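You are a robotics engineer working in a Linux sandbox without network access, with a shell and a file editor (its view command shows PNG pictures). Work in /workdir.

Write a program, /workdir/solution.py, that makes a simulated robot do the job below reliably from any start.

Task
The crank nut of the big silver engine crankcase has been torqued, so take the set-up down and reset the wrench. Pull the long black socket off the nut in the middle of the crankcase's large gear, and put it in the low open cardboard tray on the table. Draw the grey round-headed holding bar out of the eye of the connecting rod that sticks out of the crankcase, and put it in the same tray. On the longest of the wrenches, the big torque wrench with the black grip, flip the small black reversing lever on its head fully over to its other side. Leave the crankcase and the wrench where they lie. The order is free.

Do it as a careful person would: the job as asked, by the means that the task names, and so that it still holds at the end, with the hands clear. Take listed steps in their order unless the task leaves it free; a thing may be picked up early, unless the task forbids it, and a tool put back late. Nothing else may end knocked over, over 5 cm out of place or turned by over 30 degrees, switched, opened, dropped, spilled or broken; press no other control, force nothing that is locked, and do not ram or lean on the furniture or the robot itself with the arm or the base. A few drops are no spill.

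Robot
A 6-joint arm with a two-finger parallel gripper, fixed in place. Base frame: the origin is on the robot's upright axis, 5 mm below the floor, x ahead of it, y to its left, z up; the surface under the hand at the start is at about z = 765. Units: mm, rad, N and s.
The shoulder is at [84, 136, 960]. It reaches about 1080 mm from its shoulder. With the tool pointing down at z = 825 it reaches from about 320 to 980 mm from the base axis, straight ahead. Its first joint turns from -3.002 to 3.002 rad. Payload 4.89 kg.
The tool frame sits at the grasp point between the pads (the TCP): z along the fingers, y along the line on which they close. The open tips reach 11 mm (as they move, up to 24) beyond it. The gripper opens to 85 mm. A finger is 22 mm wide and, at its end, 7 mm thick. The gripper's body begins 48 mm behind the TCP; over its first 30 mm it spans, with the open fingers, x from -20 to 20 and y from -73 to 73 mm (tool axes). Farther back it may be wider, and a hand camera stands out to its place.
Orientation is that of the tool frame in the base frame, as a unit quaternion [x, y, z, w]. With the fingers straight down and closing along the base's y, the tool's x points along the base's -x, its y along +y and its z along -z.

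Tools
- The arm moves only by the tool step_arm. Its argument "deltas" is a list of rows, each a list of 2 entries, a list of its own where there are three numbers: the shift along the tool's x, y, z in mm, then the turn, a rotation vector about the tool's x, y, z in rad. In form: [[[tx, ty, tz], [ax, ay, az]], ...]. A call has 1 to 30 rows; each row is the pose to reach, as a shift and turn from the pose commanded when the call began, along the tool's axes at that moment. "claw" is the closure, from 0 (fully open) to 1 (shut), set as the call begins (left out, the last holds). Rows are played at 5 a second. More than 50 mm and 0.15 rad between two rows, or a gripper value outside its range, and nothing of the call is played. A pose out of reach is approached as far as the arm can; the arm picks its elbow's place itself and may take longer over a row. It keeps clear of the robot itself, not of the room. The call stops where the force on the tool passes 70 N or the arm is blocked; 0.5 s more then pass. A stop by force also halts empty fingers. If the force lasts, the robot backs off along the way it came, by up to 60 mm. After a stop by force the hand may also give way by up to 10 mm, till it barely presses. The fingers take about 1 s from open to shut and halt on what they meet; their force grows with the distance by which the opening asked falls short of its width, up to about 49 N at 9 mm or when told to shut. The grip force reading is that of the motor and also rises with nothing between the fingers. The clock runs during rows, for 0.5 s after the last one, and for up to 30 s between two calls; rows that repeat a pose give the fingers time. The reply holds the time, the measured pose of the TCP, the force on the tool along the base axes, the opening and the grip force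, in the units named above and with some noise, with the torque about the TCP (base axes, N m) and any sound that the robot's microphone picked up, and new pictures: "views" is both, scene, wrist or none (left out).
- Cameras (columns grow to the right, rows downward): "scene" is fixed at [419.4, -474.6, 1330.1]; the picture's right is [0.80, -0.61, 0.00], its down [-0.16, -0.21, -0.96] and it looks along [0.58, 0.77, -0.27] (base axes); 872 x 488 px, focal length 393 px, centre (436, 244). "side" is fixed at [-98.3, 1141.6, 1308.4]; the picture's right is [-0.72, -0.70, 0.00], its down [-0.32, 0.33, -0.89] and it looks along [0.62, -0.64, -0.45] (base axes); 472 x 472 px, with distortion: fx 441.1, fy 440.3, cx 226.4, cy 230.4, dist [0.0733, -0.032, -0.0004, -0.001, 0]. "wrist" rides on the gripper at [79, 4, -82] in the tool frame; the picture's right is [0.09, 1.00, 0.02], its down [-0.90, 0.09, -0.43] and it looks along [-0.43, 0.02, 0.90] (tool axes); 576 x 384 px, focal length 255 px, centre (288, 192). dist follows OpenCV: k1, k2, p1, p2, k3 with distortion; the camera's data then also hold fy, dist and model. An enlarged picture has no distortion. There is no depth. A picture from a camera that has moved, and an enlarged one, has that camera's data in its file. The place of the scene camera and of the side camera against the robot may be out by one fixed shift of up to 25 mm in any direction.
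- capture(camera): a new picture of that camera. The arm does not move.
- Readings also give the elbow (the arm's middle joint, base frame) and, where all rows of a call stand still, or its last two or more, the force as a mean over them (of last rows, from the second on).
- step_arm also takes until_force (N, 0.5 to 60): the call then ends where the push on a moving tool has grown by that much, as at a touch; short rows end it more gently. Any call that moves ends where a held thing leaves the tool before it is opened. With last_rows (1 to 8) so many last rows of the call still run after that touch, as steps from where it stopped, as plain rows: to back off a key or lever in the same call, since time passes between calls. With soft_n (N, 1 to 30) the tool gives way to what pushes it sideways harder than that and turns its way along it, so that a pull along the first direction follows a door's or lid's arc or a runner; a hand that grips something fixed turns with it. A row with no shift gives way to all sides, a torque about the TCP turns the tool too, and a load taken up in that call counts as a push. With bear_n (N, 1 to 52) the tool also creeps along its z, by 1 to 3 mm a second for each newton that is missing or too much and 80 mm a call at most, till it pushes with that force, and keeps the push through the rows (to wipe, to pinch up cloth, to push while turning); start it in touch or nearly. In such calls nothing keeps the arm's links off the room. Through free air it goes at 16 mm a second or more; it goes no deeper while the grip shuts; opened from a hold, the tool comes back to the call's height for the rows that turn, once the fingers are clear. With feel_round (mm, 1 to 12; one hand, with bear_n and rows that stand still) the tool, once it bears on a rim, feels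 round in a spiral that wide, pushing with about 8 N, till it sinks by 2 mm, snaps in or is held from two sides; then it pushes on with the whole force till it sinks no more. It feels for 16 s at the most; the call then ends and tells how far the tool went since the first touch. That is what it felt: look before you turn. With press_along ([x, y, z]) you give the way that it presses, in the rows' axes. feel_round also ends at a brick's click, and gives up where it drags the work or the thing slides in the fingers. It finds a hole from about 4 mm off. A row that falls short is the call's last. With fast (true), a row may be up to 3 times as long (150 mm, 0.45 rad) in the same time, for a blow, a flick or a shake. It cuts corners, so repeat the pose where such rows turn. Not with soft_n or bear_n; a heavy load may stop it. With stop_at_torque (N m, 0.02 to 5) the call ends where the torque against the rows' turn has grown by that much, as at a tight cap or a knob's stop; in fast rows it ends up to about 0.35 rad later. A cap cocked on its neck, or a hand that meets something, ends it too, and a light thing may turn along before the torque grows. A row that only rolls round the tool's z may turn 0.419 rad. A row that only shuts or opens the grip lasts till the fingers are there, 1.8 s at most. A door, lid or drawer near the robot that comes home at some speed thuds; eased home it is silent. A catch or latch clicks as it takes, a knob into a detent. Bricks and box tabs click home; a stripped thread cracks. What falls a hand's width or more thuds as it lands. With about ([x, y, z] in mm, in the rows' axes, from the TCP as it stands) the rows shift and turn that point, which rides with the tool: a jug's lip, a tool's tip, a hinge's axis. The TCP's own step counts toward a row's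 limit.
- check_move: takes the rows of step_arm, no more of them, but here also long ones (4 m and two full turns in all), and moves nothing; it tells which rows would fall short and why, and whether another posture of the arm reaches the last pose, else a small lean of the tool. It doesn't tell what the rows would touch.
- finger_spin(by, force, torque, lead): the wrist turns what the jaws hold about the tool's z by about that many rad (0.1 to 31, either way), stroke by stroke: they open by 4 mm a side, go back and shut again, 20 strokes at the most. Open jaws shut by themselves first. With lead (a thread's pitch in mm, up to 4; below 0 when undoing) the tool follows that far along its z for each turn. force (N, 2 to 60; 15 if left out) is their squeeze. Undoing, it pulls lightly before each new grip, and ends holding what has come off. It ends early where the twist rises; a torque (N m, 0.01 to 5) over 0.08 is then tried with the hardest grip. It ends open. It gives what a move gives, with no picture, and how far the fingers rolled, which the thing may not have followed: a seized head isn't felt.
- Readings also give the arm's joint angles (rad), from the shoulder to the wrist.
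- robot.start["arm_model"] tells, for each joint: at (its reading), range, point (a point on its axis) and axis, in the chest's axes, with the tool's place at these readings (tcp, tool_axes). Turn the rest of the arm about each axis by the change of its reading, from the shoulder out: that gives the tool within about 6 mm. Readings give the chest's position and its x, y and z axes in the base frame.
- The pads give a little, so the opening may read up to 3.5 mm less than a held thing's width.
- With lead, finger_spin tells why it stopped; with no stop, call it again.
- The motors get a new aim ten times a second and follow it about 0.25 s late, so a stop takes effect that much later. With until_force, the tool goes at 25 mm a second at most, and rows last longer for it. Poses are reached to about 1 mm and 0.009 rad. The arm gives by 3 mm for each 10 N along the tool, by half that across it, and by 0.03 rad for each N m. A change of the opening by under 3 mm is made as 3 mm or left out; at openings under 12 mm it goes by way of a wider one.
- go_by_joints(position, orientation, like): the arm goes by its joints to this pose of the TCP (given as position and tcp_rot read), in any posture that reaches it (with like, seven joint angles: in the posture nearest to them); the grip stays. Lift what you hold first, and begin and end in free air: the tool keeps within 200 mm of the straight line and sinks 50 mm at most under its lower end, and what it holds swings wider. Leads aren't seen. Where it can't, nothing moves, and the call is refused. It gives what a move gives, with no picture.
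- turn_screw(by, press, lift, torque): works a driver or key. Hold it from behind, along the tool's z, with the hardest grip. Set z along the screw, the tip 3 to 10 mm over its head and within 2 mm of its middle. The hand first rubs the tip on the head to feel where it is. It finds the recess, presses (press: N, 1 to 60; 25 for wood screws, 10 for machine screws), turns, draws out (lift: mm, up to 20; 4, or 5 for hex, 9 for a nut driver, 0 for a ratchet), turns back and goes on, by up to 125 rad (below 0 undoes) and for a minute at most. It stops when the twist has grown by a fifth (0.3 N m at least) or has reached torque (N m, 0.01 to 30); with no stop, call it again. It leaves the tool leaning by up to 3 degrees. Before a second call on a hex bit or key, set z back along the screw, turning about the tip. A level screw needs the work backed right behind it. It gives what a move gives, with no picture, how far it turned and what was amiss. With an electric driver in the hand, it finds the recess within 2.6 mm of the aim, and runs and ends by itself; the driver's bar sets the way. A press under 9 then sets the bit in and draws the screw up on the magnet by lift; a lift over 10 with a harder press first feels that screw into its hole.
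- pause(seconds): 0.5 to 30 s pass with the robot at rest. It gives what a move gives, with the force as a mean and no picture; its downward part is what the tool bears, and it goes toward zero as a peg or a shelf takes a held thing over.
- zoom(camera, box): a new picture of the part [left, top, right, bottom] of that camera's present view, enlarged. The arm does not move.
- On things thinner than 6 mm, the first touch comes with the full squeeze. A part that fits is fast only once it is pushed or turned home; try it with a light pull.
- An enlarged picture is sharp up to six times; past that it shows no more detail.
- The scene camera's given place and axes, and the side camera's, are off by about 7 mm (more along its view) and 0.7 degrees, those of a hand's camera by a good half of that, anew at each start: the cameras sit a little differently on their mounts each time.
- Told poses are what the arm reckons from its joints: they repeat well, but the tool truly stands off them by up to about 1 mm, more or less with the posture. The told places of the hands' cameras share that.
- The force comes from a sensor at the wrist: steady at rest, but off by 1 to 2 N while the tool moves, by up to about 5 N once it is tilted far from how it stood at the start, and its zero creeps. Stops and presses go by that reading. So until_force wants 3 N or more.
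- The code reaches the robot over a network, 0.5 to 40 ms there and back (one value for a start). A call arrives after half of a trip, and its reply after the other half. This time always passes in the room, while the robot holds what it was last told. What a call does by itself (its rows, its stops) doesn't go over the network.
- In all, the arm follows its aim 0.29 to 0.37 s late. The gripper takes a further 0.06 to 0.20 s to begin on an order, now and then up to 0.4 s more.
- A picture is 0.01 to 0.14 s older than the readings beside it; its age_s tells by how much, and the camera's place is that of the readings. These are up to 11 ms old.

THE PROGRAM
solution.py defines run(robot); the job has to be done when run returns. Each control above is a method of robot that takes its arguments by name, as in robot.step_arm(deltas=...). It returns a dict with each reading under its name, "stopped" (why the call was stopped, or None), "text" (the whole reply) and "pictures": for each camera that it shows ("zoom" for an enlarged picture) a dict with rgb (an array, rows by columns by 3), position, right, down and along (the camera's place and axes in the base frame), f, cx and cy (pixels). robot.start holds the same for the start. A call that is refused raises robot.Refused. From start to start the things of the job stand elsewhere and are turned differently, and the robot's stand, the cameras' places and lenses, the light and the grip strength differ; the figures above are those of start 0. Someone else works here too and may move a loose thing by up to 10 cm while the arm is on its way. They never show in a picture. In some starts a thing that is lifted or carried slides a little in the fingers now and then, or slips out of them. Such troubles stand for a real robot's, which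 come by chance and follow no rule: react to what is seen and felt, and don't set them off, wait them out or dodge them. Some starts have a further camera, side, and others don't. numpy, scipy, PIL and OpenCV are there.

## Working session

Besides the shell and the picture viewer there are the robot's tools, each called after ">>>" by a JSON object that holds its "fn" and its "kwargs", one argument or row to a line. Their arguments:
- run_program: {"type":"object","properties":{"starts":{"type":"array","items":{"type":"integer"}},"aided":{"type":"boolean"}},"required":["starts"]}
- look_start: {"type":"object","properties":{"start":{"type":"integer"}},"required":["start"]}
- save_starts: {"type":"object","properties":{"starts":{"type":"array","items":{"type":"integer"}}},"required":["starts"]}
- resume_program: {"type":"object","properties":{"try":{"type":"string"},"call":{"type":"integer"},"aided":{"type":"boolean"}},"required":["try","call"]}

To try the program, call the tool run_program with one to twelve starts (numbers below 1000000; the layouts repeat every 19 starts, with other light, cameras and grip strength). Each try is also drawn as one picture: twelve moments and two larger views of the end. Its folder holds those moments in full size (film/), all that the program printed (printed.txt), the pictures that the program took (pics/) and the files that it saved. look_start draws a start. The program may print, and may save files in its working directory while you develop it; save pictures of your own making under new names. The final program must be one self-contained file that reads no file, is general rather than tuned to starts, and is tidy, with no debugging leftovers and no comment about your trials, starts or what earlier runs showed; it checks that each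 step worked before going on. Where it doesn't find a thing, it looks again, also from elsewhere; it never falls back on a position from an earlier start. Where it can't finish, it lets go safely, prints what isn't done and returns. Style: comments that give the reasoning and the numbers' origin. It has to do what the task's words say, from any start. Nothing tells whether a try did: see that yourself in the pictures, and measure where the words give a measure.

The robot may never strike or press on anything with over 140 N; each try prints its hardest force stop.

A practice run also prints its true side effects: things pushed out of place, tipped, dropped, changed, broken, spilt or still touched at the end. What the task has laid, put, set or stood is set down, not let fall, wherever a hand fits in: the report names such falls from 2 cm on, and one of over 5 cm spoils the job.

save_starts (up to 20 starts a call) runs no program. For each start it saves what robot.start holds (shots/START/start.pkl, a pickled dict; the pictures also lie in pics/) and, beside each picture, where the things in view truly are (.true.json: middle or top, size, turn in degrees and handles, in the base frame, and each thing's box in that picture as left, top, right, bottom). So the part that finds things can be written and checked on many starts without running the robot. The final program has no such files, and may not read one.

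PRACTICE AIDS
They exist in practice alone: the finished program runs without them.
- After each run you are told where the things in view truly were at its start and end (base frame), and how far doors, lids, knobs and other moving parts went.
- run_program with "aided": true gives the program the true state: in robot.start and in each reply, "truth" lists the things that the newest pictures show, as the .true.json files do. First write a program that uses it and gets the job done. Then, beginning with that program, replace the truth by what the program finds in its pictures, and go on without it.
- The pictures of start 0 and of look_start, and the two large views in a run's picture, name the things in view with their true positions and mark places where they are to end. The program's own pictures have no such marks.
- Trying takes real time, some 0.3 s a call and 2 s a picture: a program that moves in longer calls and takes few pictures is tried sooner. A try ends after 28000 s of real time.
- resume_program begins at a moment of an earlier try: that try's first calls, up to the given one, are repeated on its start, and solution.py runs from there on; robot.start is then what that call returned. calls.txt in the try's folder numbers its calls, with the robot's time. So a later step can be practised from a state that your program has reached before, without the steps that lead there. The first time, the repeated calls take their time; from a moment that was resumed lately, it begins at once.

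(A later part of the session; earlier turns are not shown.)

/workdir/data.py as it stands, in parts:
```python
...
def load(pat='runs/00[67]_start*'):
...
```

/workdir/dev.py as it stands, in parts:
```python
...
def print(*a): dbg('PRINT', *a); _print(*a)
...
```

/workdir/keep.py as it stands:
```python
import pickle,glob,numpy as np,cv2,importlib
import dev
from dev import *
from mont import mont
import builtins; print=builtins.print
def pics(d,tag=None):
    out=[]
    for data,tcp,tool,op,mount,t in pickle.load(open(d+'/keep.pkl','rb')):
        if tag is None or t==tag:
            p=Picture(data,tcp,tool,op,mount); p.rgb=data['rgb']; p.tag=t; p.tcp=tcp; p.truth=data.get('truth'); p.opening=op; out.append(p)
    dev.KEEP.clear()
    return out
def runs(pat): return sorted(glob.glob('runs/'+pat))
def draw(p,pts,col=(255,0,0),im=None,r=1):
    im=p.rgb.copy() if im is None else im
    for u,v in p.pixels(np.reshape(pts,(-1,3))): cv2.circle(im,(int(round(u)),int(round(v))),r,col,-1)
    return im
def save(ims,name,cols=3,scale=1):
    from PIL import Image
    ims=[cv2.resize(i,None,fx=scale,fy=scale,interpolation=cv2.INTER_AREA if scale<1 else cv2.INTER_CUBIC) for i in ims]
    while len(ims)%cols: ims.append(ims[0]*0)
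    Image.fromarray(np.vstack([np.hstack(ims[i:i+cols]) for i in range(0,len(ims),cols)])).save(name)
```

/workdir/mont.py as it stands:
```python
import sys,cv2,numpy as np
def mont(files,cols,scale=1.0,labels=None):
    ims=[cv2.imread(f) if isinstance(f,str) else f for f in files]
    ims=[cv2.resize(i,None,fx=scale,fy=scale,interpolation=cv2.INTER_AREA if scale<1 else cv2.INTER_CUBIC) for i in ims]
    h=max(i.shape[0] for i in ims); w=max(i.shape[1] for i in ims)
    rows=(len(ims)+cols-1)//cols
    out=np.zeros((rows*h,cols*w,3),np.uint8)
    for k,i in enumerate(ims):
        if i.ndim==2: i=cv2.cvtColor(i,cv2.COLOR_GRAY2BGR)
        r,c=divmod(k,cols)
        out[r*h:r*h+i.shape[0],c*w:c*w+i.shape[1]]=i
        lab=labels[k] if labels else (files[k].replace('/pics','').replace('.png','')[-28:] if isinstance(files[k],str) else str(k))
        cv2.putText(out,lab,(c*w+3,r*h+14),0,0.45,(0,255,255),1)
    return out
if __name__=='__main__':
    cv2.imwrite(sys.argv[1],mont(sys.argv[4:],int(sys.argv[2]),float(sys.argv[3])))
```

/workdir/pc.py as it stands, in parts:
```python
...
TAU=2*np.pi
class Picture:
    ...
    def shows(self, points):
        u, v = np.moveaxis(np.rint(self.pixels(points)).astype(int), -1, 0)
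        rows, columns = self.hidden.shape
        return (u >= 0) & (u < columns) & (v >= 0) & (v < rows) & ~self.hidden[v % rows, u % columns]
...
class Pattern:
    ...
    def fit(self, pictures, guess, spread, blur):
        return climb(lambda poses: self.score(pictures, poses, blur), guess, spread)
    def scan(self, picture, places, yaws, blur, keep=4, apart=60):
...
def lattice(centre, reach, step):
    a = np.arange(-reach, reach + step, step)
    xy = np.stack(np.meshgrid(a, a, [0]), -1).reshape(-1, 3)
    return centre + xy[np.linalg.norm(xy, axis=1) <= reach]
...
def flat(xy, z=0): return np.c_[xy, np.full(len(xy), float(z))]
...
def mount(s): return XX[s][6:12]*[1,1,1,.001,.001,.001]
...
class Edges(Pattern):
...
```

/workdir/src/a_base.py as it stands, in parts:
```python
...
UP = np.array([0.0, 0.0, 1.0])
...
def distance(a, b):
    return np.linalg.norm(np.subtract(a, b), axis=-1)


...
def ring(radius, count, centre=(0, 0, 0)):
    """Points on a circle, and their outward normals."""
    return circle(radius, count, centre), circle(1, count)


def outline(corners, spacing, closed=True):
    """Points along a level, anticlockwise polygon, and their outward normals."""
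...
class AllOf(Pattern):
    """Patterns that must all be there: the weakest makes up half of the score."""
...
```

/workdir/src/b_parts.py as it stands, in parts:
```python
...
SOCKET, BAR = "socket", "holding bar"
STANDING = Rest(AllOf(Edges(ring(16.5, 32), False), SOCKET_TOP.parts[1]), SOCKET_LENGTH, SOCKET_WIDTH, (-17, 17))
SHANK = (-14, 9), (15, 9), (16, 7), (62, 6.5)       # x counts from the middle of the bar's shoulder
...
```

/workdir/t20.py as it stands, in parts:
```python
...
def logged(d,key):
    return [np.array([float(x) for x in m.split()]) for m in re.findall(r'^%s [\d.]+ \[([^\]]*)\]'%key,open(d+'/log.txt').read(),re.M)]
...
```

>>> {"fn": "run_program", "kwargs": {
  "starts": [112,113,114,115,116,117],
  "aided": true
}}

```text
start 112: the program ran to its end; ended at 394 s after 175 calls; force stops 0; side effects: holding bar was dropped, not set down; deep socket was dropped, not set down; picture: runs/011_start112/film.png
truly, at the start (base frame, mm): deep socket middle [809.0, 109.0, 954.0], turned -113.0 degrees; card tray top [475.0, 551.0, 758.0], turned -62.0 degrees; crank holding bar middle [799.0, 6.0, 892.0], turned -116.0 degrees; large torque wrench reversing lever middle [796.0, 311.0, 780.0], turned to -0.0 degrees (shut 0.0, open 50.0); chain tensioner guide middle [857.0, -52.0, 868.0], turned to -0.0 degrees (shut 0.0, open 12.0); bottle cap middle [943.0, -109.0, 942.0], turned -43.0 degrees; large torque wrench setting grip middle [609.0, 0.0, 772.0], turned to 0.0 degrees (shut 0.0, open 270.0); connecting rod middle [814.0, 36.0, 871.0], turned to -12.3 degrees (shut 0.0, open 360.0); cam chain middle [788.0, 7.0, 812.0], turned to -5.5 degrees (shut -100.0, open 100.0); cam chain middle [767.0, 10.0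, 802.0], turned to -3.1 degrees (shut -100.0, open 100.0); cam chain middle [812.0, 2.0, 823.0], turned to 1.4 degrees (shut -100.0, open 100.0); cam chain middle [838.0, -3.0, 836.0], turned to -1.5 degrees (shut -100.0, open 100.0); large starter gear middle [829.0, 97.0, 910.0], turned to 0.0 degrees (shut 0.0, open 360.0)
truly, at the end (base frame, mm): deep socket middle [496.0, 516.0, 774.0], turned 118.0 degrees; card tray top [475.0, 551.0, 758.0], turned -62.0 degrees; crank holding bar middle [453.0, 574.0, 773.0], turned -63.0 degrees; large torque wrench reversing lever middle [796.0, 311.0, 780.0], turned to -0.0 degrees (shut 0.0, open 50.0); low cardboard tray middle [475.0, 551.0, 780.0], turned -62.0 degrees; hand guard bracket middle [396.0, 316.0, 804.0], turned -46.0 degrees
truly, parts that move: large torque wrench reversing lever turns from 0 (shut) to 50 (open) degrees: -0 at the start, -0 to -0 on the way, -0 at the end; chain tensioner guide turns from 0 (shut) to 12 (open) degrees: -0 at the start, -0 to -0 on the way, -0 at the end; large torque wrench setting grip turns from 0 (shut) to 270 (open) degrees: 0 at the start, 0 to 0.3 on the way, 0.3 at the end; connecting rod turns from 0 (shut) to 360 (open) degrees: -12.3 at the start, -12.3 to -12.3 on the way, -12.3 at the end; cam chain turns from -100 (shut) to 100 (open) degrees: -5.5 at the start, -5.6 to -5.5 on the way, -5.6 at the end; cam chain turns from -100 (shut) to 100 (open) degrees: -3.1 at the start, -3.1 to -3.1 on the way, -3.1 at the end; cam chain turns from -100 (shut) to 100 (open) degrees: 1.4 at the start, 1.4 to 1.4 on the way, 1.4 at the end; cam chain turns from -100 (shut) to 100 (open) degrees: -1.5 at the start, -1.5 to -1.5 on the way, -1.5 at the end
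PLAN {'socket': 0.4, 'holding bar': 50}
Setback: the part has slipped out of the fingers.
Setback: the arm fell short of a pose.
Setback: the arm was stopped: stopped in row 4: the held thing left the tool; the commanded pose is now the measured one.
Setback: the part has slipped out of the fingers.
Done: socket and bar are in the tray, the lever is over.

start 113: the program ran to its end; ended at 309 s after 135 calls; force stops 0; side effects: deep socket was dropped, not set down; holding bar was dropped, not set down; picture: runs/011_start113/film.png
truly, at the start (base frame, mm): deep socket middle [758.0, 240.0, 952.0], turned -105.0 degrees; card tray top [368.0, 790.0, 755.0], turned -173.0 degrees; crank holding bar middle [762.0, 137.0, 890.0], turned -108.0 degrees
truly, at the end (base frame, mm): deep socket middle [410.0, 798.0, 772.0], turned 6.0 degrees; card tray top [368.0, 790.0, 755.0], turned -173.0 degrees; crank holding bar middle [339.0, 788.0, 766.0], turned -53.0 degrees; lid middle [599.0, 972.0, 967.0], turned 80.0 degrees; low cardboard tray middle [368.0, 790.0, 776.0], turned -173.0 degrees
truly, parts that move: large starter gear turns from 0 (shut) to 360 (open) degrees: 0 at the start, 0 to 0 on the way, 0 at the end; small idler gear turns from 0 (shut) to 360 (open) degrees: -0 at the start, -0 to -0 on the way, -0 at the end; crankshaft turns from 0 (shut) to 360 (open) degrees: -0.2 at the start, -0.2 to -0.2 on the way, -0.2 at the end; connecting rod turns from 0 (shut) to 360 (open) degrees: -12.3 at the start, -12.3 to -12.3 on the way, -12.3 at the end; cam chain turns from -100 (shut) to 100 (open) degrees: -1.5 at the start, -1.5 to -1.5 on the way, -1.5 at the end; chain tensioner guide turns from 0 (shut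) to 12 (open) degrees: -0 at the start, -0 to -0 on the way, -0 at the end; cam chain turns from -100 (shut) to 100 (open) degrees: 1.4 at the start, 1.4 to 1.4 on the way, 1.4 at the end; cam chain turns from -100 (shut) to 100 (open) degrees: -5.5 at the start, -5.6 to -5.5 on the way, -5.6 at the end
PLAN {'socket': 50, 'holding bar': 140}
Setback: the part has slipped out of the fingers.
Setback: the part has slipped out of the fingers.
Done: socket and bar are in the tray, the lever is over.

start 114: the program ran to its end; ended at 641 s after 268 calls; force stops 0; side effects: holding bar was dropped, not set down; crank holding bar was let fall 18 cm into its place; picture: runs/011_start114/film.png
truly, at the start (base frame, mm): deep socket middle [805.0, 269.0, 965.0], turned -105.0 degrees; card tray top [453.0, 805.0, 769.0], turned 134.0 degrees; crank holding bar middle [808.0, 165.0, 903.0], turned -109.0 degrees; large starter gear middle [826.0, 260.0, 921.0], turned to 0.0 degrees (shut 0.0, open 360.0); large torque wrench setting grip middle [620.0, 136.0, 783.0], turned to 0.0 degrees (shut 0.0, open 270.0); connecting rod middle [818.0, 197.0, 882.0], turned to -12.3 degrees (shut 0.0, open 360.0)
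truly, at the end (base frame, mm): deep socket middle [483.0, 776.0, 785.0], turned 133.0 degrees; card tray top [453.0, 804.0, 769.0], turned 134.0 degrees; crank holding bar middle [415.0, 779.0, 779.0], turned 137.0 degrees; large torque wrench reversing lever middle [766.0, 468.0, 791.0], turned to 0.0 degrees (shut 0.0, open 50.0); crank nut middle [820.0, 262.0, 935.0], turned -105.0 degrees; large starter gear middle [826.0, 260.0, 921.0], turned to 0.0 degrees (shut 0.0, open 360.0); small idler gear middle [884.0, 286.0, 942.0], turned to -0.0 degrees (shut 0.0, open 360.0); connecting rod middle [818.0, 197.0, 882.0], turned to -12.3 degrees (shut 0.0, open 360.0); bottle cap middle [946.0, 75.0, 953.0], turned -83.0 degrees; crankshaft middle [845.0, 252.0, 881.0], turned to -0.2 degrees (shut 0.0, open 360.0); chain tensioner guide middle [872.0, 116.0, 879.0], turned to -0.0 degrees (shut 0.0, open 12.0); cam chain middle [847.0, 162.0, 847.0], turned to -1.5 degrees (shut -100.0, open 100.0); cam chain middle [821.0, 163.0, 834.0], turned to 1.4 degrees (shut -100.0, open 100.0); cam chain middle [796.0, 165.0, 823.0], turned to -5.6 degrees (shut -100.0, open 100.0); cam chain middle [775.0, 166.0, 813.0], turned to -3.1 degrees (shut -100.0, open 100.0); iced tea bottle middle [946.0, 75.0, 862.0], turned -83.0 degrees
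truly, parts that move: large starter gear turns from 0 (shut) to 360 (open) degrees: 0 at the start, 0 to 0 on the way, 0 at the end; large torque wrench setting grip turns from 0 (shut) to 270 (open) degrees: 0 at the start, 0 to 0 on the way, 0 at the end; connecting rod turns from 0 (shut) to 360 (open) degrees: -12.3 at the start, -12.3 to -12.3 on the way, -12.3 at the end; small idler gear turns from 0 (shut) to 360 (open) degrees: -0 at the start, -0 to -0 on the way, -0 at the end; crankshaft turns from 0 (shut) to 360 (open) degrees: -0.2 at the start, -0.2 to -0.2 on the way, -0.2 at the end; cam chain turns from -100 (shut) to 100 (open) degrees: -1.5 at the start, -1.5 to -1.5 on the way, -1.5 at the end; cam chain turns from -100 (shut) to 100 (open) degrees: 1.4 at the start, 1.4 to 1.4 on the way, 1.4 at the end; chain tensioner guide turns from 0 (shut) to 12 (open) degrees: -0 at the start, -0 to -0 on the way, -0 at the end
PLAN {'socket': 0.4, 'holding bar': 'tray'}
Setback: the part has slipped out of the fingers.
Setback: the part has slipped out of the fingers.
Setback: the arm fell short of a pose.
Setback: the arm fell short of a pose.
Setback: the fingers missed the holding bar.
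Setback: the fingers missed the holding bar.
Not done: the holding bar is not seen in the tray.

start 115: the program ran to its end; ended at 207 s after 98 calls; force stops 0; side effects: none; picture: runs/011_start115/film.png
truly, at the start (base frame, mm): deep socket middle [811.0, 201.0, 969.0], turned -109.0 degrees; card tray top [454.0, 396.0, 772.0], turned -69.0 degrees; crank holding bar middle [808.0, 98.0, 907.0], turned -112.0 degrees; large torque wrench reversing lever middle [784.0, 403.0, 795.0], turned to -0.0 degrees (shut 0.0, open 50.0); large starter gear middle [832.0, 191.0, 924.0], turned to 0.0 degrees (shut 0.0, open 360.0); connecting rod middle [820.0, 129.0, 885.0], turned to -12.3 degrees (shut 0.0, open 360.0); large torque wrench setting grip middle [618.0, 80.0, 787.0], turned to 0.0 degrees (shut 0.0, open 270.0); small idler gear middle [891.0, 214.0, 945.0], turned to -0.0 degrees (shut 0.0, open 360.0); crankshaft middle [850.0, 182.0, 884.0], turned to -0.2 degrees (shut 0.0, open 360.0); cam chain middle [775.0, 101.0, 816.0], turned to -3.1 degrees (shut -100.0, open 100.0); cam chain middle [796.0, 98.0, 826.0], turned to -5.5 degrees (shut -100.0, open 100.0)
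truly, at the end (base frame, mm): deep socket middle [469.0, 365.0, 788.0], turned 112.0 degrees; card tray top [452.0, 403.0, 772.0], turned -68.0 degrees; crank holding bar middle [445.0, 433.0, 787.0], turned -68.0 degrees; large torque wrench reversing lever middle [784.0, 403.0, 795.0], turned to -0.0 degrees (shut 0.0, open 50.0); low cardboard tray middle [452.0, 403.0, 792.0], turned -68.0 degrees
truly, parts that move: large torque wrench reversing lever turns from 0 (shut) to 50 (open) degrees: -0 at the start, -0 to -0 on the way, -0 at the end; large starter gear turns from 0 (shut) to 360 (open) degrees: 0 at the start, 0 to 0 on the way, 0 at the end; connecting rod turns from 0 (shut) to 360 (open) degrees: -12.3 at the start, -12.3 to -12.2 on the way, -12.3 at the end; large torque wrench setting grip turns from 0 (shut) to 270 (open) degrees: 0 at the start, 0 to 0 on the way, 0 at the end; small idler gear turns from 0 (shut) to 360 (open) degrees: -0 at the start, -0 to -0 on the way, -0 at the end; crankshaft turns from 0 (shut) to 360 (open) degrees: -0.2 at the start, -0.2 to -0.2 on the way, -0.2 at the end; cam chain turns from -100 (shut) to 100 (open) degrees: -3.1 at the start, -3.1 to -3.1 on the way, -3.1 at the end; cam chain turns from -100 (shut) to 100 (open) degrees: -5.5 at the start, -5.6 to -5.5 on the way, -5.6 at the end
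PLAN {'socket': 90, 'holding bar': 25}
Setback: the part has slipped out of the fingers.
Done: socket and bar are in the tray, the lever is over.

start 116: the program ran to its end; ended at 302 s after 130 calls; force stops 0; side effects: holding bar was dropped, not set down; deep socket was dropped, not set down; picture: runs/011_start116/film.png
truly, at the start (base frame, mm): deep socket middle [245.0, -770.0, 964.0], turned 160.0 degrees; card tray top [664.0, -489.0, 767.0], turned -100.0 degrees; crank holding bar middle [141.0, -765.0, 902.0], turned 156.0 degrees; large torque wrench reversing lever middle [447.0, -748.0, 790.0], turned to -0.0 degrees (shut 0.0, open 50.0); hand guard bracket middle [335.0, -361.0, 812.0], turned 179.0 degrees
truly, at the end (base frame, mm): deep socket middle [658.0, -528.0, 783.0], turned 79.0 degrees; card tray top [664.0, -489.0, 767.0], turned -100.0 degrees; crank holding bar middle [667.0, -455.0, 777.0], turned -15.0 degrees; large torque wrench reversing lever middle [446.0, -752.0, 790.0], turned to 0.0 degrees (shut 0.0, open 50.0); low cardboard tray middle [664.0, -489.0, 788.0], turned -100.0 degrees; can lid middle [775.0, -819.0, 946.0], turned -107.0 degrees
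truly, parts that move: large torque wrench reversing lever turns from 0 (shut) to 50 (open) degrees: -0 at the start, -0 to -0 on the way, 0 at the end; large starter gear turns from 0 (shut) to 360 (open) degrees: 0 at the start, 0 to 0 on the way, 0 at the end; small idler gear turns from 0 (shut) to 360 (open) degrees: -0 at the start, -0 to -0 on the way, -0 at the end; crankshaft turns from 0 (shut) to 360 (open) degrees: -0.2 at the start, -0.2 to -0.2 on the way, -0.2 at the end; connecting rod turns from 0 (shut) to 360 (open) degrees: -12.3 at the start, -12.3 to -12.3 on the way, -12.3 at the end; cam chain turns from -100 (shut) to 100 (open) degrees: -1.5 at the start, -1.5 to -1.5 on the way, -1.5 at the end; cam chain turns from -100 (shut) to 100 (open) degrees: 1.4 at the start, 1.4 to 1.4 on the way, 1.4 at the end; chain tensioner guide turns from 0 (shut) to 12 (open) degrees: -0 at the start, -0 to -0 on the way, -0 at the end
PLAN {'socket': 0.4, 'holding bar': 50}
Setback: the part has slipped out of the fingers.
Setback: the part has slipped out of the fingers.
Done: socket and bar are in the tray, the lever is over.

start 117: the program ran to its end; ended at 458 s after 231 calls; force stops 0; side effects: small wrench was pushed out of place; card tray was pushed out of place; deep socket was dropped, not set down; holding bar was dropped, not set down; crank holding bar was let fall 5 cm into its place; picture: runs/011_start117/film.png
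truly, at the start (base frame, mm): deep socket middle [812.0, 211.0, 956.0], turned -107.0 degrees; card tray top [438.0, 514.0, 760.0], turned -37.0 degrees; crank holding bar middle [812.0, 108.0, 894.0], turned -111.0 degrees; low cardboard tray middle [438.0, 514.0, 781.0], turned -37.0 degrees; large starter gear middle [833.0, 202.0, 912.0], turned to 0.0 degrees (shut 0.0, open 360.0); small torque wrench setting grip middle [688.0, 479.0, 772.0], turned to 0.0 degrees (shut 0.0, open 270.0); large torque wrench middle [730.0, 303.0, 770.0], turned -116.0 degrees; small idler gear middle [892.0, 226.0, 932.0], turned to -0.0 degrees (shut 0.0, open 360.0); connecting rod middle [824.0, 139.0, 872.0], turned to -12.3 degrees (shut 0.0, open 360.0); crankshaft middle [852.0, 193.0, 871.0], turned to -0.2 degrees (shut 0.0, open 360.0); large torque wrench setting grip middle [623.0, 84.0, 774.0], turned to 0.0 degrees (shut 0.0, open 270.0)
truly, at the end (base frame, mm): deep socket middle [369.0, 19.0, 772.0], turned -97.0 degrees; card tray top [508.0, 614.0, 759.0], turned -28.0 degrees; crank holding bar middle [579.0, 637.0, 800.0], turned -13.0 degrees; large torque wrench reversing lever middle [780.0, 412.0, 782.0], turned to -0.0 degrees (shut 0.0, open 50.0); small torque wrench setting grip middle [482.0, 495.0, 827.0], turned to 0.1 degrees (shut 0.0, open 270.0); small torque wrench middle [566.0, 615.0, 789.0], turned -125.0 degrees; extension bar middle [610.0, 672.0, 806.0], turned -127.0 degrees; small torque wrench reversing lever middle [591.0, 651.0, 789.0], turned to 0.0 degrees (shut 0.0, open 50.0); low cardboard tray middle [508.0, 614.0, 781.0], turned -28.0 degrees; can lid middle [833.0, 743.0, 938.0], turned -14.0 degrees; steel rule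 middle [725.0, 662.0, 757.0], turned -153.0 degrees; small ratchet middle [784.0, 643.0, 765.0], turned -160.0 degrees; taper punch middle [777.0, 563.0, 763.0], turned 114.0 degrees; large torque wrench square drive middle [796.0, 438.0, 787.0], turned to -0.0 degrees (shut 0.0, open 360.0); short socket middle [755.0, 733.0, 770.0], turned -93.0 degrees; parts cleaner can middle [833.0, 743.0, 846.0], turned -14.0 degrees
truly, parts that move: large starter gear turns from 0 (shut) to 360 (open) degrees: 0 at the start, -2.9 to 0 on the way, -2.9 at the end; small torque wrench setting grip turns from 0 (shut) to 270 (open) degrees: 0 at the start, 0 to 0.4 on the way, 0.1 at the end; small idler gear turns from 0 (shut) to 360 (open) degrees: -0 at the start, -0 to 10.6 on the way, 10.6 at the end; connecting rod turns from 0 (shut) to 360 (open) degrees: -12.3 at the start, -12.3 to -11.9 on the way, -11.9 at the end; crankshaft turns from 0 (shut) to 360 (open) degrees: -0.2 at the start, -0.6 to -0.2 on the way, -0.6 at the end; large torque wrench setting grip turns from 0 (shut) to 270 (open) degrees: 0 at the start, 0 to 0 on the way, 0 at the end; cam chain turns from -100 (shut) to 100 (open) degrees: -1.5 at the start, -1.6 to -1.5 on the way, -1.6 at the end; cam chain turns from -100 (shut) to 100 (open) degrees: 1.4 at the start, 1.4 to 1.4 on the way, 1.4 at the end
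PLAN {'socket': 90, 'holding bar': 25}
Setback: the part has slipped out of the fingers.
Setback: the arm fell short of a pose.
Setback: the arm fell short of a pose.
Setback: the fingers missed the socket.
Setback: the arm fell short of a pose.
Setback: the part did not come down on the tray's floor.
Setback: the part did not come down on the tray's floor.
Setback: the part did not come down on the tray's floor.
Setback: the part did not come down on the tray's floor.
Setback: the part did not come down on the tray's floor.
Setback: the part has slipped out of the fingers.
Not done: the socket is not seen in the tray; the holding bar is not seen in the tray.
```

```bash
cd /workdir; for s in 117 114; do echo == $s; grep -E "TRUE (deep|crank)|DROP|PRINT|patches|^spot|fallen near|^H |socket top|bar hole|out of reach|short" runs/011_start$s/log.txt | sed 's/array//g; s/  */ /g; s/\([0-9]\.[0-9][0-9]\)[0-9]*/\1/g; s/\([0-9][0-9][0-9]\)\.[0-9]*/\1/g' | cut -c1-330 | head -48; done
```

```text
== 117
 TRUE deep socket [812, 211, 956] -107 152
 TRUE crank holding bar [812, 108, 894] -111 34
socket top 0.55 [-2.6 0.22 88.05 0. ]
bar hole 0.90 [-0.89 0.43 0. 0. ]
 TRUE deep socket [777, 228, 1037] -107 152
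DROPPED at [ 766 233 1053 ] 0.00
 TRUE deep socket [369, 19.0, 772] -97.00 90
PRINT Setback: the part has slipped out of the fingers.
socket top 0.14 [-14.87 -8.1 82.98 0. ]
bar hole 0.93 [-0.68 0.77 0. 0. ]
spot socket [(0.42, 1, ([456, 414, 775, 4.06])), (0.40, 1, ([425, 410, 775, 5.73]))]
patches [(237, ([964, 255, 754])), (16, ([405, 20.53, 754])), (6, ([752, 640, 754])), (2, ([740, 525, 754])), (2, ([770, 643, 754]))]
spot socket [(0.38, 1, ([971, 318, 771, 1.29])), (0.33, 0, ([938 , 215, 832, -0.07]))]
patches [(129, ([961, 190, 765 ])), (46, ([1003, 199, 765 ])), (6, ([764, 524 , 765 ])), (4, ([807, 546, 765 ])), (3, ([800, 648 , 765 ])), (1, ([778, 642, 765 ]))]
spot socket [(0.63, 0, ([935, 133, 832, 0.08])), (0.36, 0, ([947, 159, 832, -0.07]))]
fallen near 0.50 [ 1.17 1.88 13.95 0.01]
 TRUE crank holding bar [819, 107, 898] -111 31
PRINT Setback: the arm fell short of a pose.
 TRUE crank holding bar [812, 108, 894] -111 34
PRINT Setback: the arm fell short of a pose.
socket top 0.12 [-17.8 8.22 60.58 0. ]
bar hole 0.91 [-0.29 0.64 0. 0. ]
spot socket [(0.46, 1, ([552, 534, 775, 4.03])), (0.40, 0, ([318, 477, 836, 0.01]))]
patches [(237, ([965, 256, 754])), (31, ([782, 542, 754])), (24, ([402, 20.95, 754])), (4, ([758, 641, 754]))]
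spot socket [(0.39, 1, ([934 , 206, 771, 4.44])), (0.38, 1, ([969, 312, 771, 4.43]))]
spot socket [(0.63, 1, ([802, 554, 771, 0.48])), (0.59, 1, ([783 , 545 , 771, 3.62]))]
fallen near 0.47 [-4.61 -1.61 10.21 0.01]
PRINT Setback: the fingers missed the socket.
socket top 0.12 [-16.82 -6.88 82.05 0. ]
bar hole 0.89 [-0.19 0.5 0. 0. ]
spot socket [(0.44, 1, ([550 , 533 , 775, 4.04])), (0.39, 0, ([318, 477, 836, 0.05]))]
patches [(241, ([965, 256, 754])), (235, ([699, 483 , 754])), (210, ([677, 510, 754])), (34, ([810, 573, 754])), (19, ([403, 21.89, 754])), (8, ([770, 644, 754]))]
spot socket [(0.38, 1, ([969, 311, 771, 4.44])), (0.37, 1, ([965, 294 , 771, 4.45]))]
spot socket [(0.68, 1, ([662, 491, 771, 0.42])), (0.67, 1, ([650, 485, 771, 0.43]))]
fallen near 0.67 [ 0.35 0.91 -7.73 -0.01]
spot at -0.00 -42.00 0.00
PRINT Setback: the arm fell short of a pose.
spot at -0.00 -42.00 0.00
H 81.55 33.23
 TRUE crank holding bar [801, 113, 913] -111 33
DROPPED at [781 120 957] 20.80
 TRUE crank holding bar [794, 117, 926] -111 34
 TRUE crank holding bar [755, 141, 993] -111 34
spot at -0.00 -42.00 0.00
 TRUE crank holding bar [457, 470, 1039] -38.00 45
 TRUE crank holding bar [458, 470, 933] -38.00 45
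 TRUE crank holding bar [449, 458, 991] -38.00 45
 TRUE crank holding bar [449, 458, 1039] -38.00 45
== 114
 TRUE deep socket [805, 269, 965] -105 152
 TRUE crank holding bar [808, 165, 903] -109 34
socket top 0.62 [-2.08 0.44 87.71 0. ]
bar hole 0.87 [-0.51 -0.77 0. 0. ]
 TRUE deep socket [781, 280, 1019] -106 153
 TRUE deep socket [747, 294, 1090] -106 153
spot at 24.00 -42.00 1.00
 TRUE deep socket [626, 480, 1086] -39.00 179
DROPPED at [ 626 480 1106] 0.00
spot at 24.00 -42.00 1.00
PRINT Setback: the part has slipped out of the fingers.
 TRUE deep socket [620, 309, 781] 167 91
socket top 0.16 [-12.65 -9.05 93.35 0. ]
bar hole 0.90 [-0.44 -0.45 0. 0. ]
spot socket [(0.53, 1, ([422, 716, 786, 5.46])), (0.51, 1, ([454, 715, 786, 3.86]))]
patches [(240, ([627, 314, 764])), (230, ([995, 260, 764])), (12, ([727, 691, 764])), (8, ([810, 242, 764])), (7, ([965, 929, 764])), (6, ([726, 578, 764]))]
spot socket [(0.83, 1, ([620, 310 , 782, 1.34])), (0.63, 1, ([624, 323, 782, 4.51]))]
fallen near 0.76 [ 0.78 -0.75 -5.27 0. ]
 TRUE deep socket [621, 309, 841] 167 91
 TRUE deep socket [621, 309, 921] 167 91
spot at -0.00 -42.00 0.00
 TRUE deep socket [617, 295, 979] 167 91
 TRUE deep socket [617, 295, 1092] 167 91
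 TRUE deep socket [425, 721, 1093] 133 91
 TRUE deep socket [426, 750, 1173] 154 89
H 28.39 33.23
 TRUE deep socket [483, 776, 785] 133 91
spot socket [(0.68, 1, ([484, 781, 786, 0.75])), (0.49, 1, ([358 , 784 , 786, 2.3 ]))]
 TRUE crank holding bar [779, 182, 953] -109 33
 TRUE crank holding bar [739, 201, 1020] -109 33
spot at -0.00 36.00 36.00
 TRUE crank holding bar [398, 804, 1067] -47.00 48
DROPPED at [375 783 999] 0.00
spot at -0.00 36.00 36.00
 TRUE crank holding bar [415, 779, 779] 137 90
PRINT Setback: the part has slipped out of the fingers.
 #123 t=294 n=6 {} [190, 334, 1334] F [0.5, 0.8, -0.2] w 85.20 g 0.20 ["out of reach, approached as far as the arm can: row 1 (row 1: the arm would meet the robot's body; short by 9.0 mm and 0.01 rad)"]
PRINT Setback: the arm fell short of a pose.
 #155 t=370 n=6 {} [185, 336, 1335] F [0.4, 0.9, -0.2] w 85.20 g 0.10 ["out of reach, approached as far as the arm can: row 1 (row 1: the arm would meet the robot's body; short by 3.0 mm and 0.0 rad)"]
PRINT Setback: the arm fell short of a pose.
socket top 0.14 [ 8.14 -4.99 94. 0. ]
bar hole 0.37 [-5.68 -0.03 0. 0. ]
spot socket [(0.86, 0, ([404, 735, 847, 0.13])), (0.70, 1, ([482, 780, 786, 3.89]))]
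spot holding bar [(0.56, 1, ([410 , 775 , 779, 1.34])), (0.50, 0, ([473, 722, 784, 3.93]))]
patches [(274, ([496, 794, 764])), (237, ([989 , 255, 764])), (62, ([950, 119, 764])), (31, ([415, 770, 764])), (23, ([965, 940, 764])), (22, ([1028, 1102, 764]))]
spot holding bar [(0.53, 0, ([548, 786, 780, 3.96])), (0.51, 0, ([487, 731, 780, 3.91]))]
spot holding bar [(0.43, 0, ([966, 207, 780, 1.29])), (0.41, 0, ([959, 188, 780, 1.29]))]
spot holding bar [(0.44, 0, ([963, 191, 780, 1.28])), (0.41, 0, ([969, 160, 780, 4.75]))]
```

```bash
cd /workdir && python - <<'E'
from t20 import *
ims=[]
for d in runs('011_start*'):
    for p in pics(d,'fallen')[:5]+pics(d,'tray')[-1:]:
        im=p.rgb.copy(); cv2.putText(im,d[-3:],(10,40),0,1.2,(255,255,0),2); ims.append(im)
print(len(ims))
save(ims,'v/a.png',6,.5)
E
```

```text
31
```

View /workdir/v/a.png

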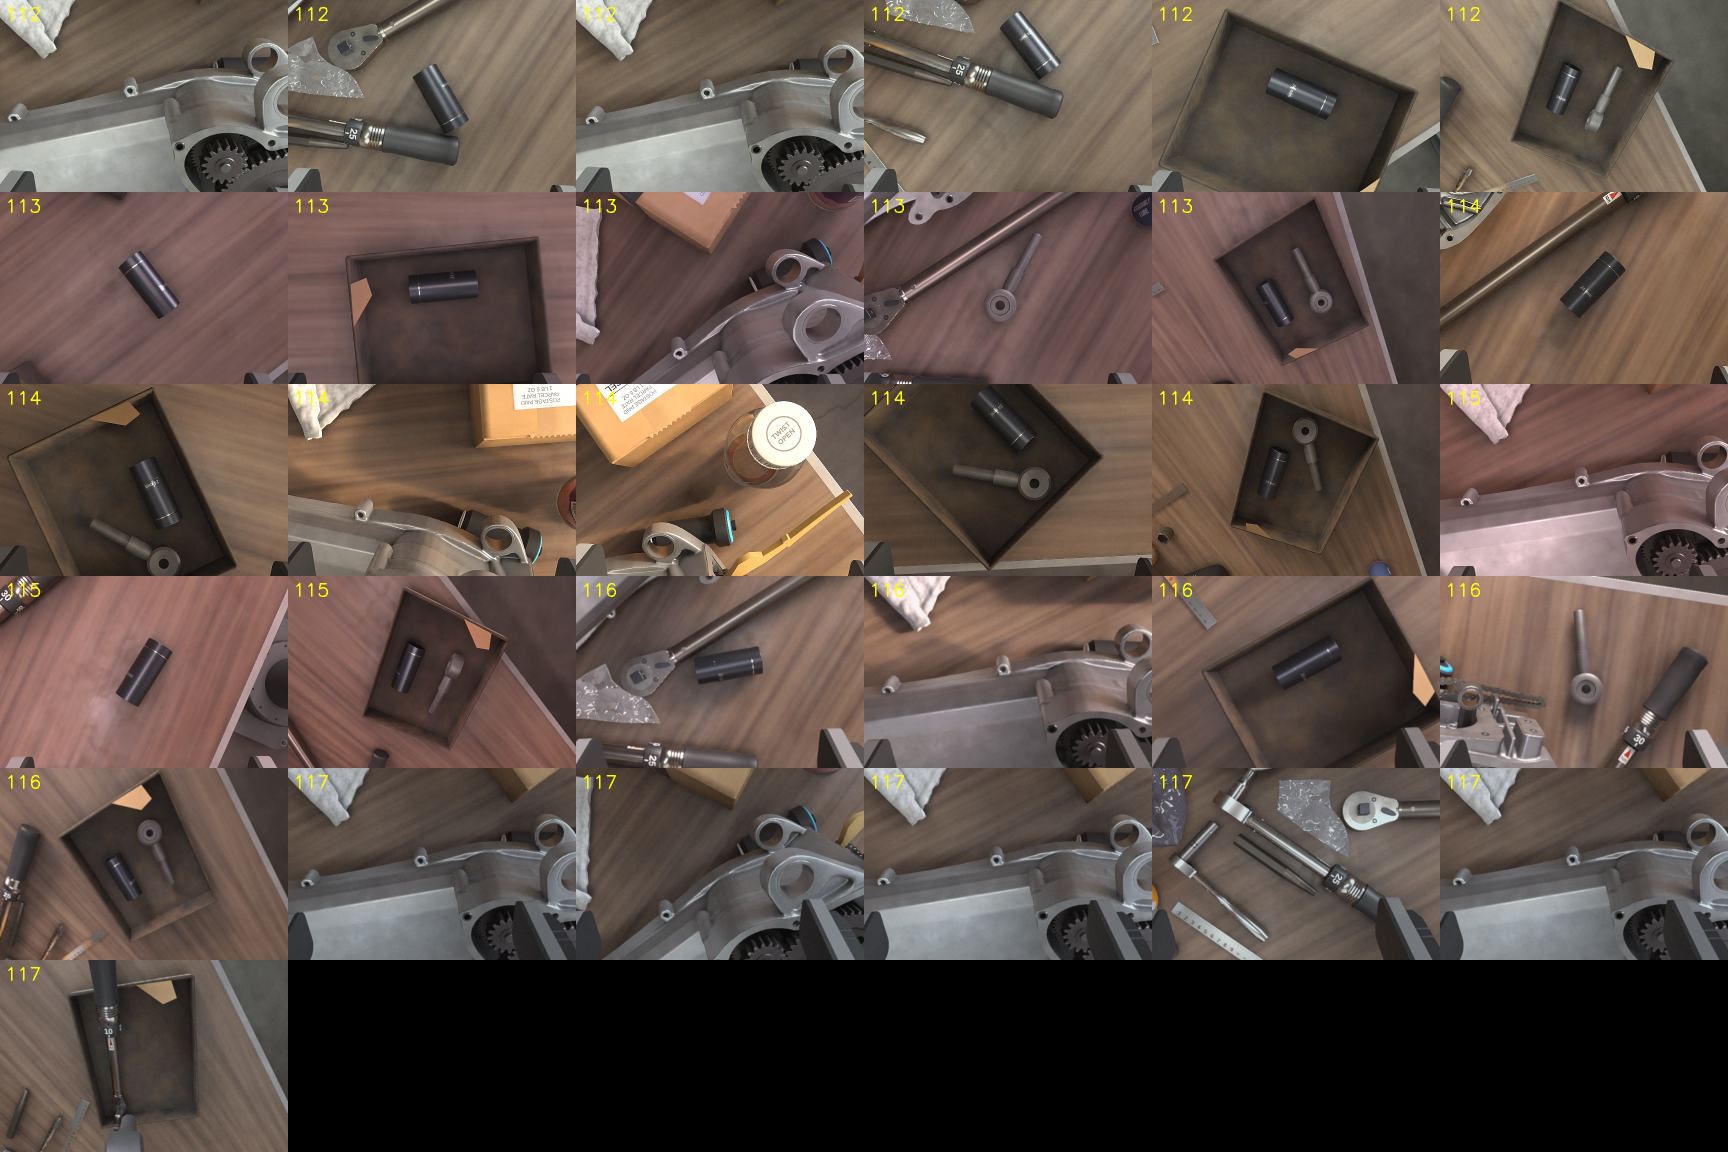

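```bash
cd /workdir
for s in 112 117; do echo == $s; grep -B3 "fell short" runs/011_start$s/log.txt | sed 's/array//g; s/  */ /g' | cut -c1-260 | head -22; done; echo; grep -E "^H |fallen near|spot at" runs/011_start11[2356]/log.txt | cut -c14-90 | uniq | tr '\n' ';'; grep -B2 -A4 "^H " runs/011_start115/log.txt | head -8 | cut -c1-200
```

```text
== 112
 #52 t=122.3 n=5 {'claw': 0.3529411764705882} [668.4, 347.3, 882.8] F [-0.3, 0.5, 0.6] w 54.80 g 0.10 
 #53 t=126.7 n=19 {'until_force': 8} [687.4, 334.1, 795.8] F [0.2, -0.1, 0.9] w 54.80 g 0.20 
 #54 t=129.1 n=5 {'claw': 1.0} [688.5, 334.9, 809.8] F [-3.4, -1.6, 26.6] w 18.10 g 97.00 
PRINT Setback: the arm fell short of a pose.
== 117
fallen near 0.50 [ 1.17 1.88 13.95 0.01]
 TRUE crank holding bar [819.0, 107.0, 898.0] -111.00 31
 #57 t=128.8 n=3 {} [912.8, 139.6, 948.1] F [-8.1, 13.8, 52.0] w 85.20 g 0.20 
PRINT Setback: the arm fell short of a pose.
 #58 t=130.8 n=0 {'seconds': 1.5} [912.8, 139.2, 948.1] F [-8.4, 13.5, 51.8] w 85.20 g 0.10 
 TRUE crank holding bar [812.0, 108.0, 894.0] -111.00 34
 #59 t=132.3 n=4 {} [898.7, 130.0, 974.4] F [0.1, 1.3, 1.3] w 84.80 g 0.00 
PRINT Setback: the arm fell short of a pose.
--
check_tray 0.36 [438.63 513.9 754.95 2.52 1.02]
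 TRUE card tray [496.0, 603.0, 760.0] -33.00 None
 #132 t=293.2 n=7 {} [460.5, 482.7, 853.4] F [0.4, -1.3, 2.7] w 33.10 g 79.70 
PRINT Setback: the arm fell short of a pose.

t112/log.txt:spot at 24.00 -42.00 1.00;t112/log.txt:fallen near 0.66 [-0.74  1.24  8.67  0.  ];t112/log.txt:fallen near 0.68 [-0.54 -1.92 -1.52  0.03];t112/log.txt:spot at -0.00 -42.00 0.00;t112/log.txt:H 31.28 33.23;t112/log.txt:fallen near 0.60 [-0.08 -0.81 -3.33  0.01];t112/log.txt:spot at -0.00 30.00 35.17;t112/log.txt:H 30.97 32.80;t113/log.txt:fallen near 0.70 [ 0.12 -0.1   0.95  0.  ];t113/log.txt:spot at 0.00 -42.00 0.00;t113/log.txt:H 33.82 33.23;t113/log.txt:fallen near 0.62 [ 2.3   0.54 -0.48 -0.04];t113/log.txt:spot at 0.00 30.00 31.02;t113/log.txt:H 27.29 27.80;t115/log.txt:fallen near 0.75 [ 0.32 -0.23 -5.26  0.01];t115/log.txt:spot at 0.00 -42.00 0.00;t115/log.txt:H 28.34 33.23;t115/log.txt:spot at -6.00 30.00 33.44;t115/log.txt:H 96.74 85;t115/log.txt:H 39.44;t116/log.txt:spot at 24.00 -42.00 1.00;t116/log.txt:fallen near 0.67 [-0.32 -0.   -3.64 -0.01];t116/log.txt:spot at -0.00 -42.00 0.00;t116/log.txt:H 29.71 33.23;t116/log.txt:fallen near 0.54 [-0.16 -0.42  5.38  0.01];t116/log.txt:spot at 0.00 36.00 36.00;t116/log.txt:H 34.87 27.80;  #62 t=135.6 n=6 {} [463.6, 362.6, 876.0] F [0.6, -0.3, -3.0] w 35.90 g 25.30 
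  #63 t=140.7 n=27 {'until_force': 3.5} [464.2, 363.6, 800.5] F [0.2, 0.4, -3.0] w 35.90 g 26.50 ["stopped in row 23: the force on the tool changed by as much as was asked; the commanded pose now lies
H 28.34 33.23
  #64 t=142.6 n=5 {'claw': 0.43529411764705883} [464.2, 363.6, 800.5] F [0.2, 0.1, -0.6] w 48.30 g 0.00 
  #65 t=144.0 n=4 {} [449.2, 357.7, 858.4] F [0.6, 0.5, -0.8] w 48.30 g 0.00 
   TRUE deep socket [469.0, 365.0, 788.0] 112.00 90
  #66 t=146.6 n=10 {} [450.6, 357.3, 1108.0] F [0.6, -0.4, -1.1] w 48.30 g 0.00 
--
```

```bash
cd /workdir && cat > t26.py <<'E'
from t20 import *
import time,sys
from data import load
import pc
def truth(p,name):
    for t in p.truth or []:
        if t['name']==name: return np.array(t['centre'])
def cases():
    C=[]   # label, picture, centre, radius, {part: true middle or 'any'}
    for d in runs('011_start*'):
        table=logged(d,'tray')[-1][2]; seen=[]
        for p in pics(d,'fallen')+pics(d,'tray')[-1:]:
            a=p.axes@np.r_[((287.5,191.5)-p.centre)/p.f,1]; c=p.eye+a*(table-p.eye[2])/a[2]
            T={SOCKET:truth(p,'deep socket'),BAR:truth(p,'crank holding bar')}
            T={k:v for k,v in T.items() if v is not None and v[2]<table+45}
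            key=(np.round(c[:2]/60).tolist(),len(T))
            if key in seen: continue
            seen.append(key); C.append((d[-3:]+p.tag[0],p,c+UP*2,110,T))
    for d in runs('009_start*')+runs('010_start*'):
        T=logged(d,'tray')[-1]; P=pics(d,'tray')
        C+=[(d[-4:]+'e',P[0],T[:3]+UP*4,120,{}),(d[-4:]+'f',P[-1],T[:3]+UP*4,120,{SOCKET:None,BAR:None})]
    for s,D in list(load().items())[::2]:
        q=D['by']['lev'][0]
        for q in D['by']['wrench'][:1]+D['by']['survey'][:1]:
            p=Picture(q,q['tcp'],q['R'],85,pc.mount(s)); p.rgb=q['rgb']
            for n in ('small torque wrench setting grip','large torque wrench setting grip','small ratchet'):
                if n in D['T'] and p.shows(np.array(D['T'][n]['centre'])): C.append((str(s)+n[:7],p,np.r_[D['T'][n]['centre'][:2],D['table']],70,{}))
    return C
def sides(corners,colour,groups,spacing=5):
    pts,out=outline(corners,spacing); g=groups(pts,out)
    return [Edges((pts[g==k],out[g==k]),True,colour) for k in np.unique(g)]
def corners(*profile): return np.vstack([flat(profile)*[1,-1,1],flat(profile)[::-1]])
byn=lambda p,o: np.rint(np.arctan2(o[:,1],o[:,0])/(TAU/4))%4
byq=lambda p,o: (p[:,1]>0)+2*(p[:,0]>-14)
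CS=corners((-39,16.5),(39,16.5)); CE=corners((-54,8),(-44,11),(-24,11),*SHANK); CF=corners((-54,5),(-48,14),(-39,19.5),(-29,19.5),(-20,14),*SHANK)
def sock(col): return [(AllOf(*sides(CS,col,byn)),17,20),(AllOf(Edges(ring(16.5,32),False),Edges(outline(corners((-6.5,6.5),(6.5,6.5)),3.25))),78,10)]
def bar(col): return [(AllOf(*sides(CE,col,byq)),15,40),(AllOf(*sides(CF,col,byq)),10,40)]
V={SOCKET:[sock((2,0,-1)),sock((2,0,-1.5))],BAR:[bar((1.5,0,-2)),bar((.8,0,-1.3))]}
if __name__=='__main__':
    part=[SOCKET,BAR][int(sys.argv[1])]; C=cases(); print(len(C))
    for looks in V[part]:
        pos,neg=[],[]; t=time.time()
        for label,p,c,r,T in C:
            fits=[]
            for k,(look,h,n) in enumerate(looks):
                for q in look.scan(p,lattice(c+UP*h,r,4),np.arange(n)*TAU/40,2,keep=2,apart=15): fits.append((*look.fit([p],q,(1.5,1.5,0,.05),1),k))
            fits.sort(key=lambda f:-f[0])
            if not fits: continue
            true=(fits[0][1] if T[part] is None else T[part]) if part in T else None
            good=[f for f in fits if true is not None and distance(f[1][:2],true[:2])<25]; bad=[f for f in fits if true is None or distance(f[1][:2],true[:2])>=25]
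            if true is not None and distance(true[:2],c[:2])<r-10: pos.append((round(float(good[0][0]),2),label,good[0][2]) if good else (0,label))
            if bad: neg.append((round(float(bad[0][0]),2),label,bad[0][2]))
        print('pos',len(pos),sorted(pos)[:8],'med',sorted(pos)[len(pos)//2]); print('neg',len(neg),sorted(neg)[::-1][:8],'t',(time.time()-t)/len(C),flush=True)
E
(OMP_NUM_THREADS=1 timeout 560 python t26.py 0 > v/o0.txt 2>&1 & OMP_NUM_THREADS=1 timeout 560 python t26.py 1 > v/o1.txt 2>&1; wait); cat v/o0.txt v/o1.txt
```

```text
114
pos 29 [(0, '114t'), (0, '116t'), (0.3, '115t', 0), (0.39, '112f', 1), (0.48, '113t', 0), (0.54, '112f', 0), (0.54, '113f', 0), (0.54, '116f', 0)] med (0.68, 't111f', 1)
neg 113 [(0.59, '114f', 1), (0.56, '114t', 1), (0.54, '117f', 1), (0.54, '114f', 1), (0.51, '9small t', 0), (0.51, '113t', 1), (0.5, '114f', 1), (0.48, '116t', 1)] t 0.531588589935972
pos 29 [(0, '114t'), (0.32, '115t', 0), (0.34, '116t', 0), (0.45, '113t', 0), (0.49, '112f', 0), (0.57, '116f', 0), (0.58, '112f', 0), (0.59, '0003f', 1)] med (0.69, '113f', 0)
neg 112 [(0.6, '114f', 0), (0.59, '114f', 1), (0.56, '114t', 1), (0.54, '117f', 1), (0.54, '114f', 1), (0.51, '113t', 1), (0.48, '116t', 1), (0.46, '9small t', 0)] t 0.5569421324813575
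114
pos 23 [(0.51, 't109f', 0), (0.52, 't106f', 1), (0.54, '5555f', 0), (0.54, 't109f', 0), (0.55, 't104f', 0), (0.56, '1111f', 0), (0.57, '0002f', 0), (0.58, 't108f', 0)] med (0.6, '0003f', 0)
neg 110 [(0.75, '114f', 1), (0.6, '3small r', 0), (0.6, '15small r', 0), (0.59, '11large t', 0), (0.56, '11small r', 0), (0.54, '5large t', 0), (0.53, '1large t', 0), (0.52, '9small r', 0)] t 1.524124356738308
pos 23 [(0.47, 't109f', 0), (0.49, 't106f', 1), (0.52, '5555f', 0), (0.54, '112f', 0), (0.54, 't104f', 0), (0.54, 't109f', 0), (0.55, '1111f', 0), (0.56, '0002f', 0)] med (0.58, '0001f', 0)
neg 113 [(0.75, '114f', 1), (0.52, '1large t', 0), (0.52, '112f', 0), (0.51, '17large t', 0), (0.51, '11large t', 0), (0.5, '19large t', 0), (0.5, '114f', 1), (0.5, '112f', 0)] t 2.036258057544106
```

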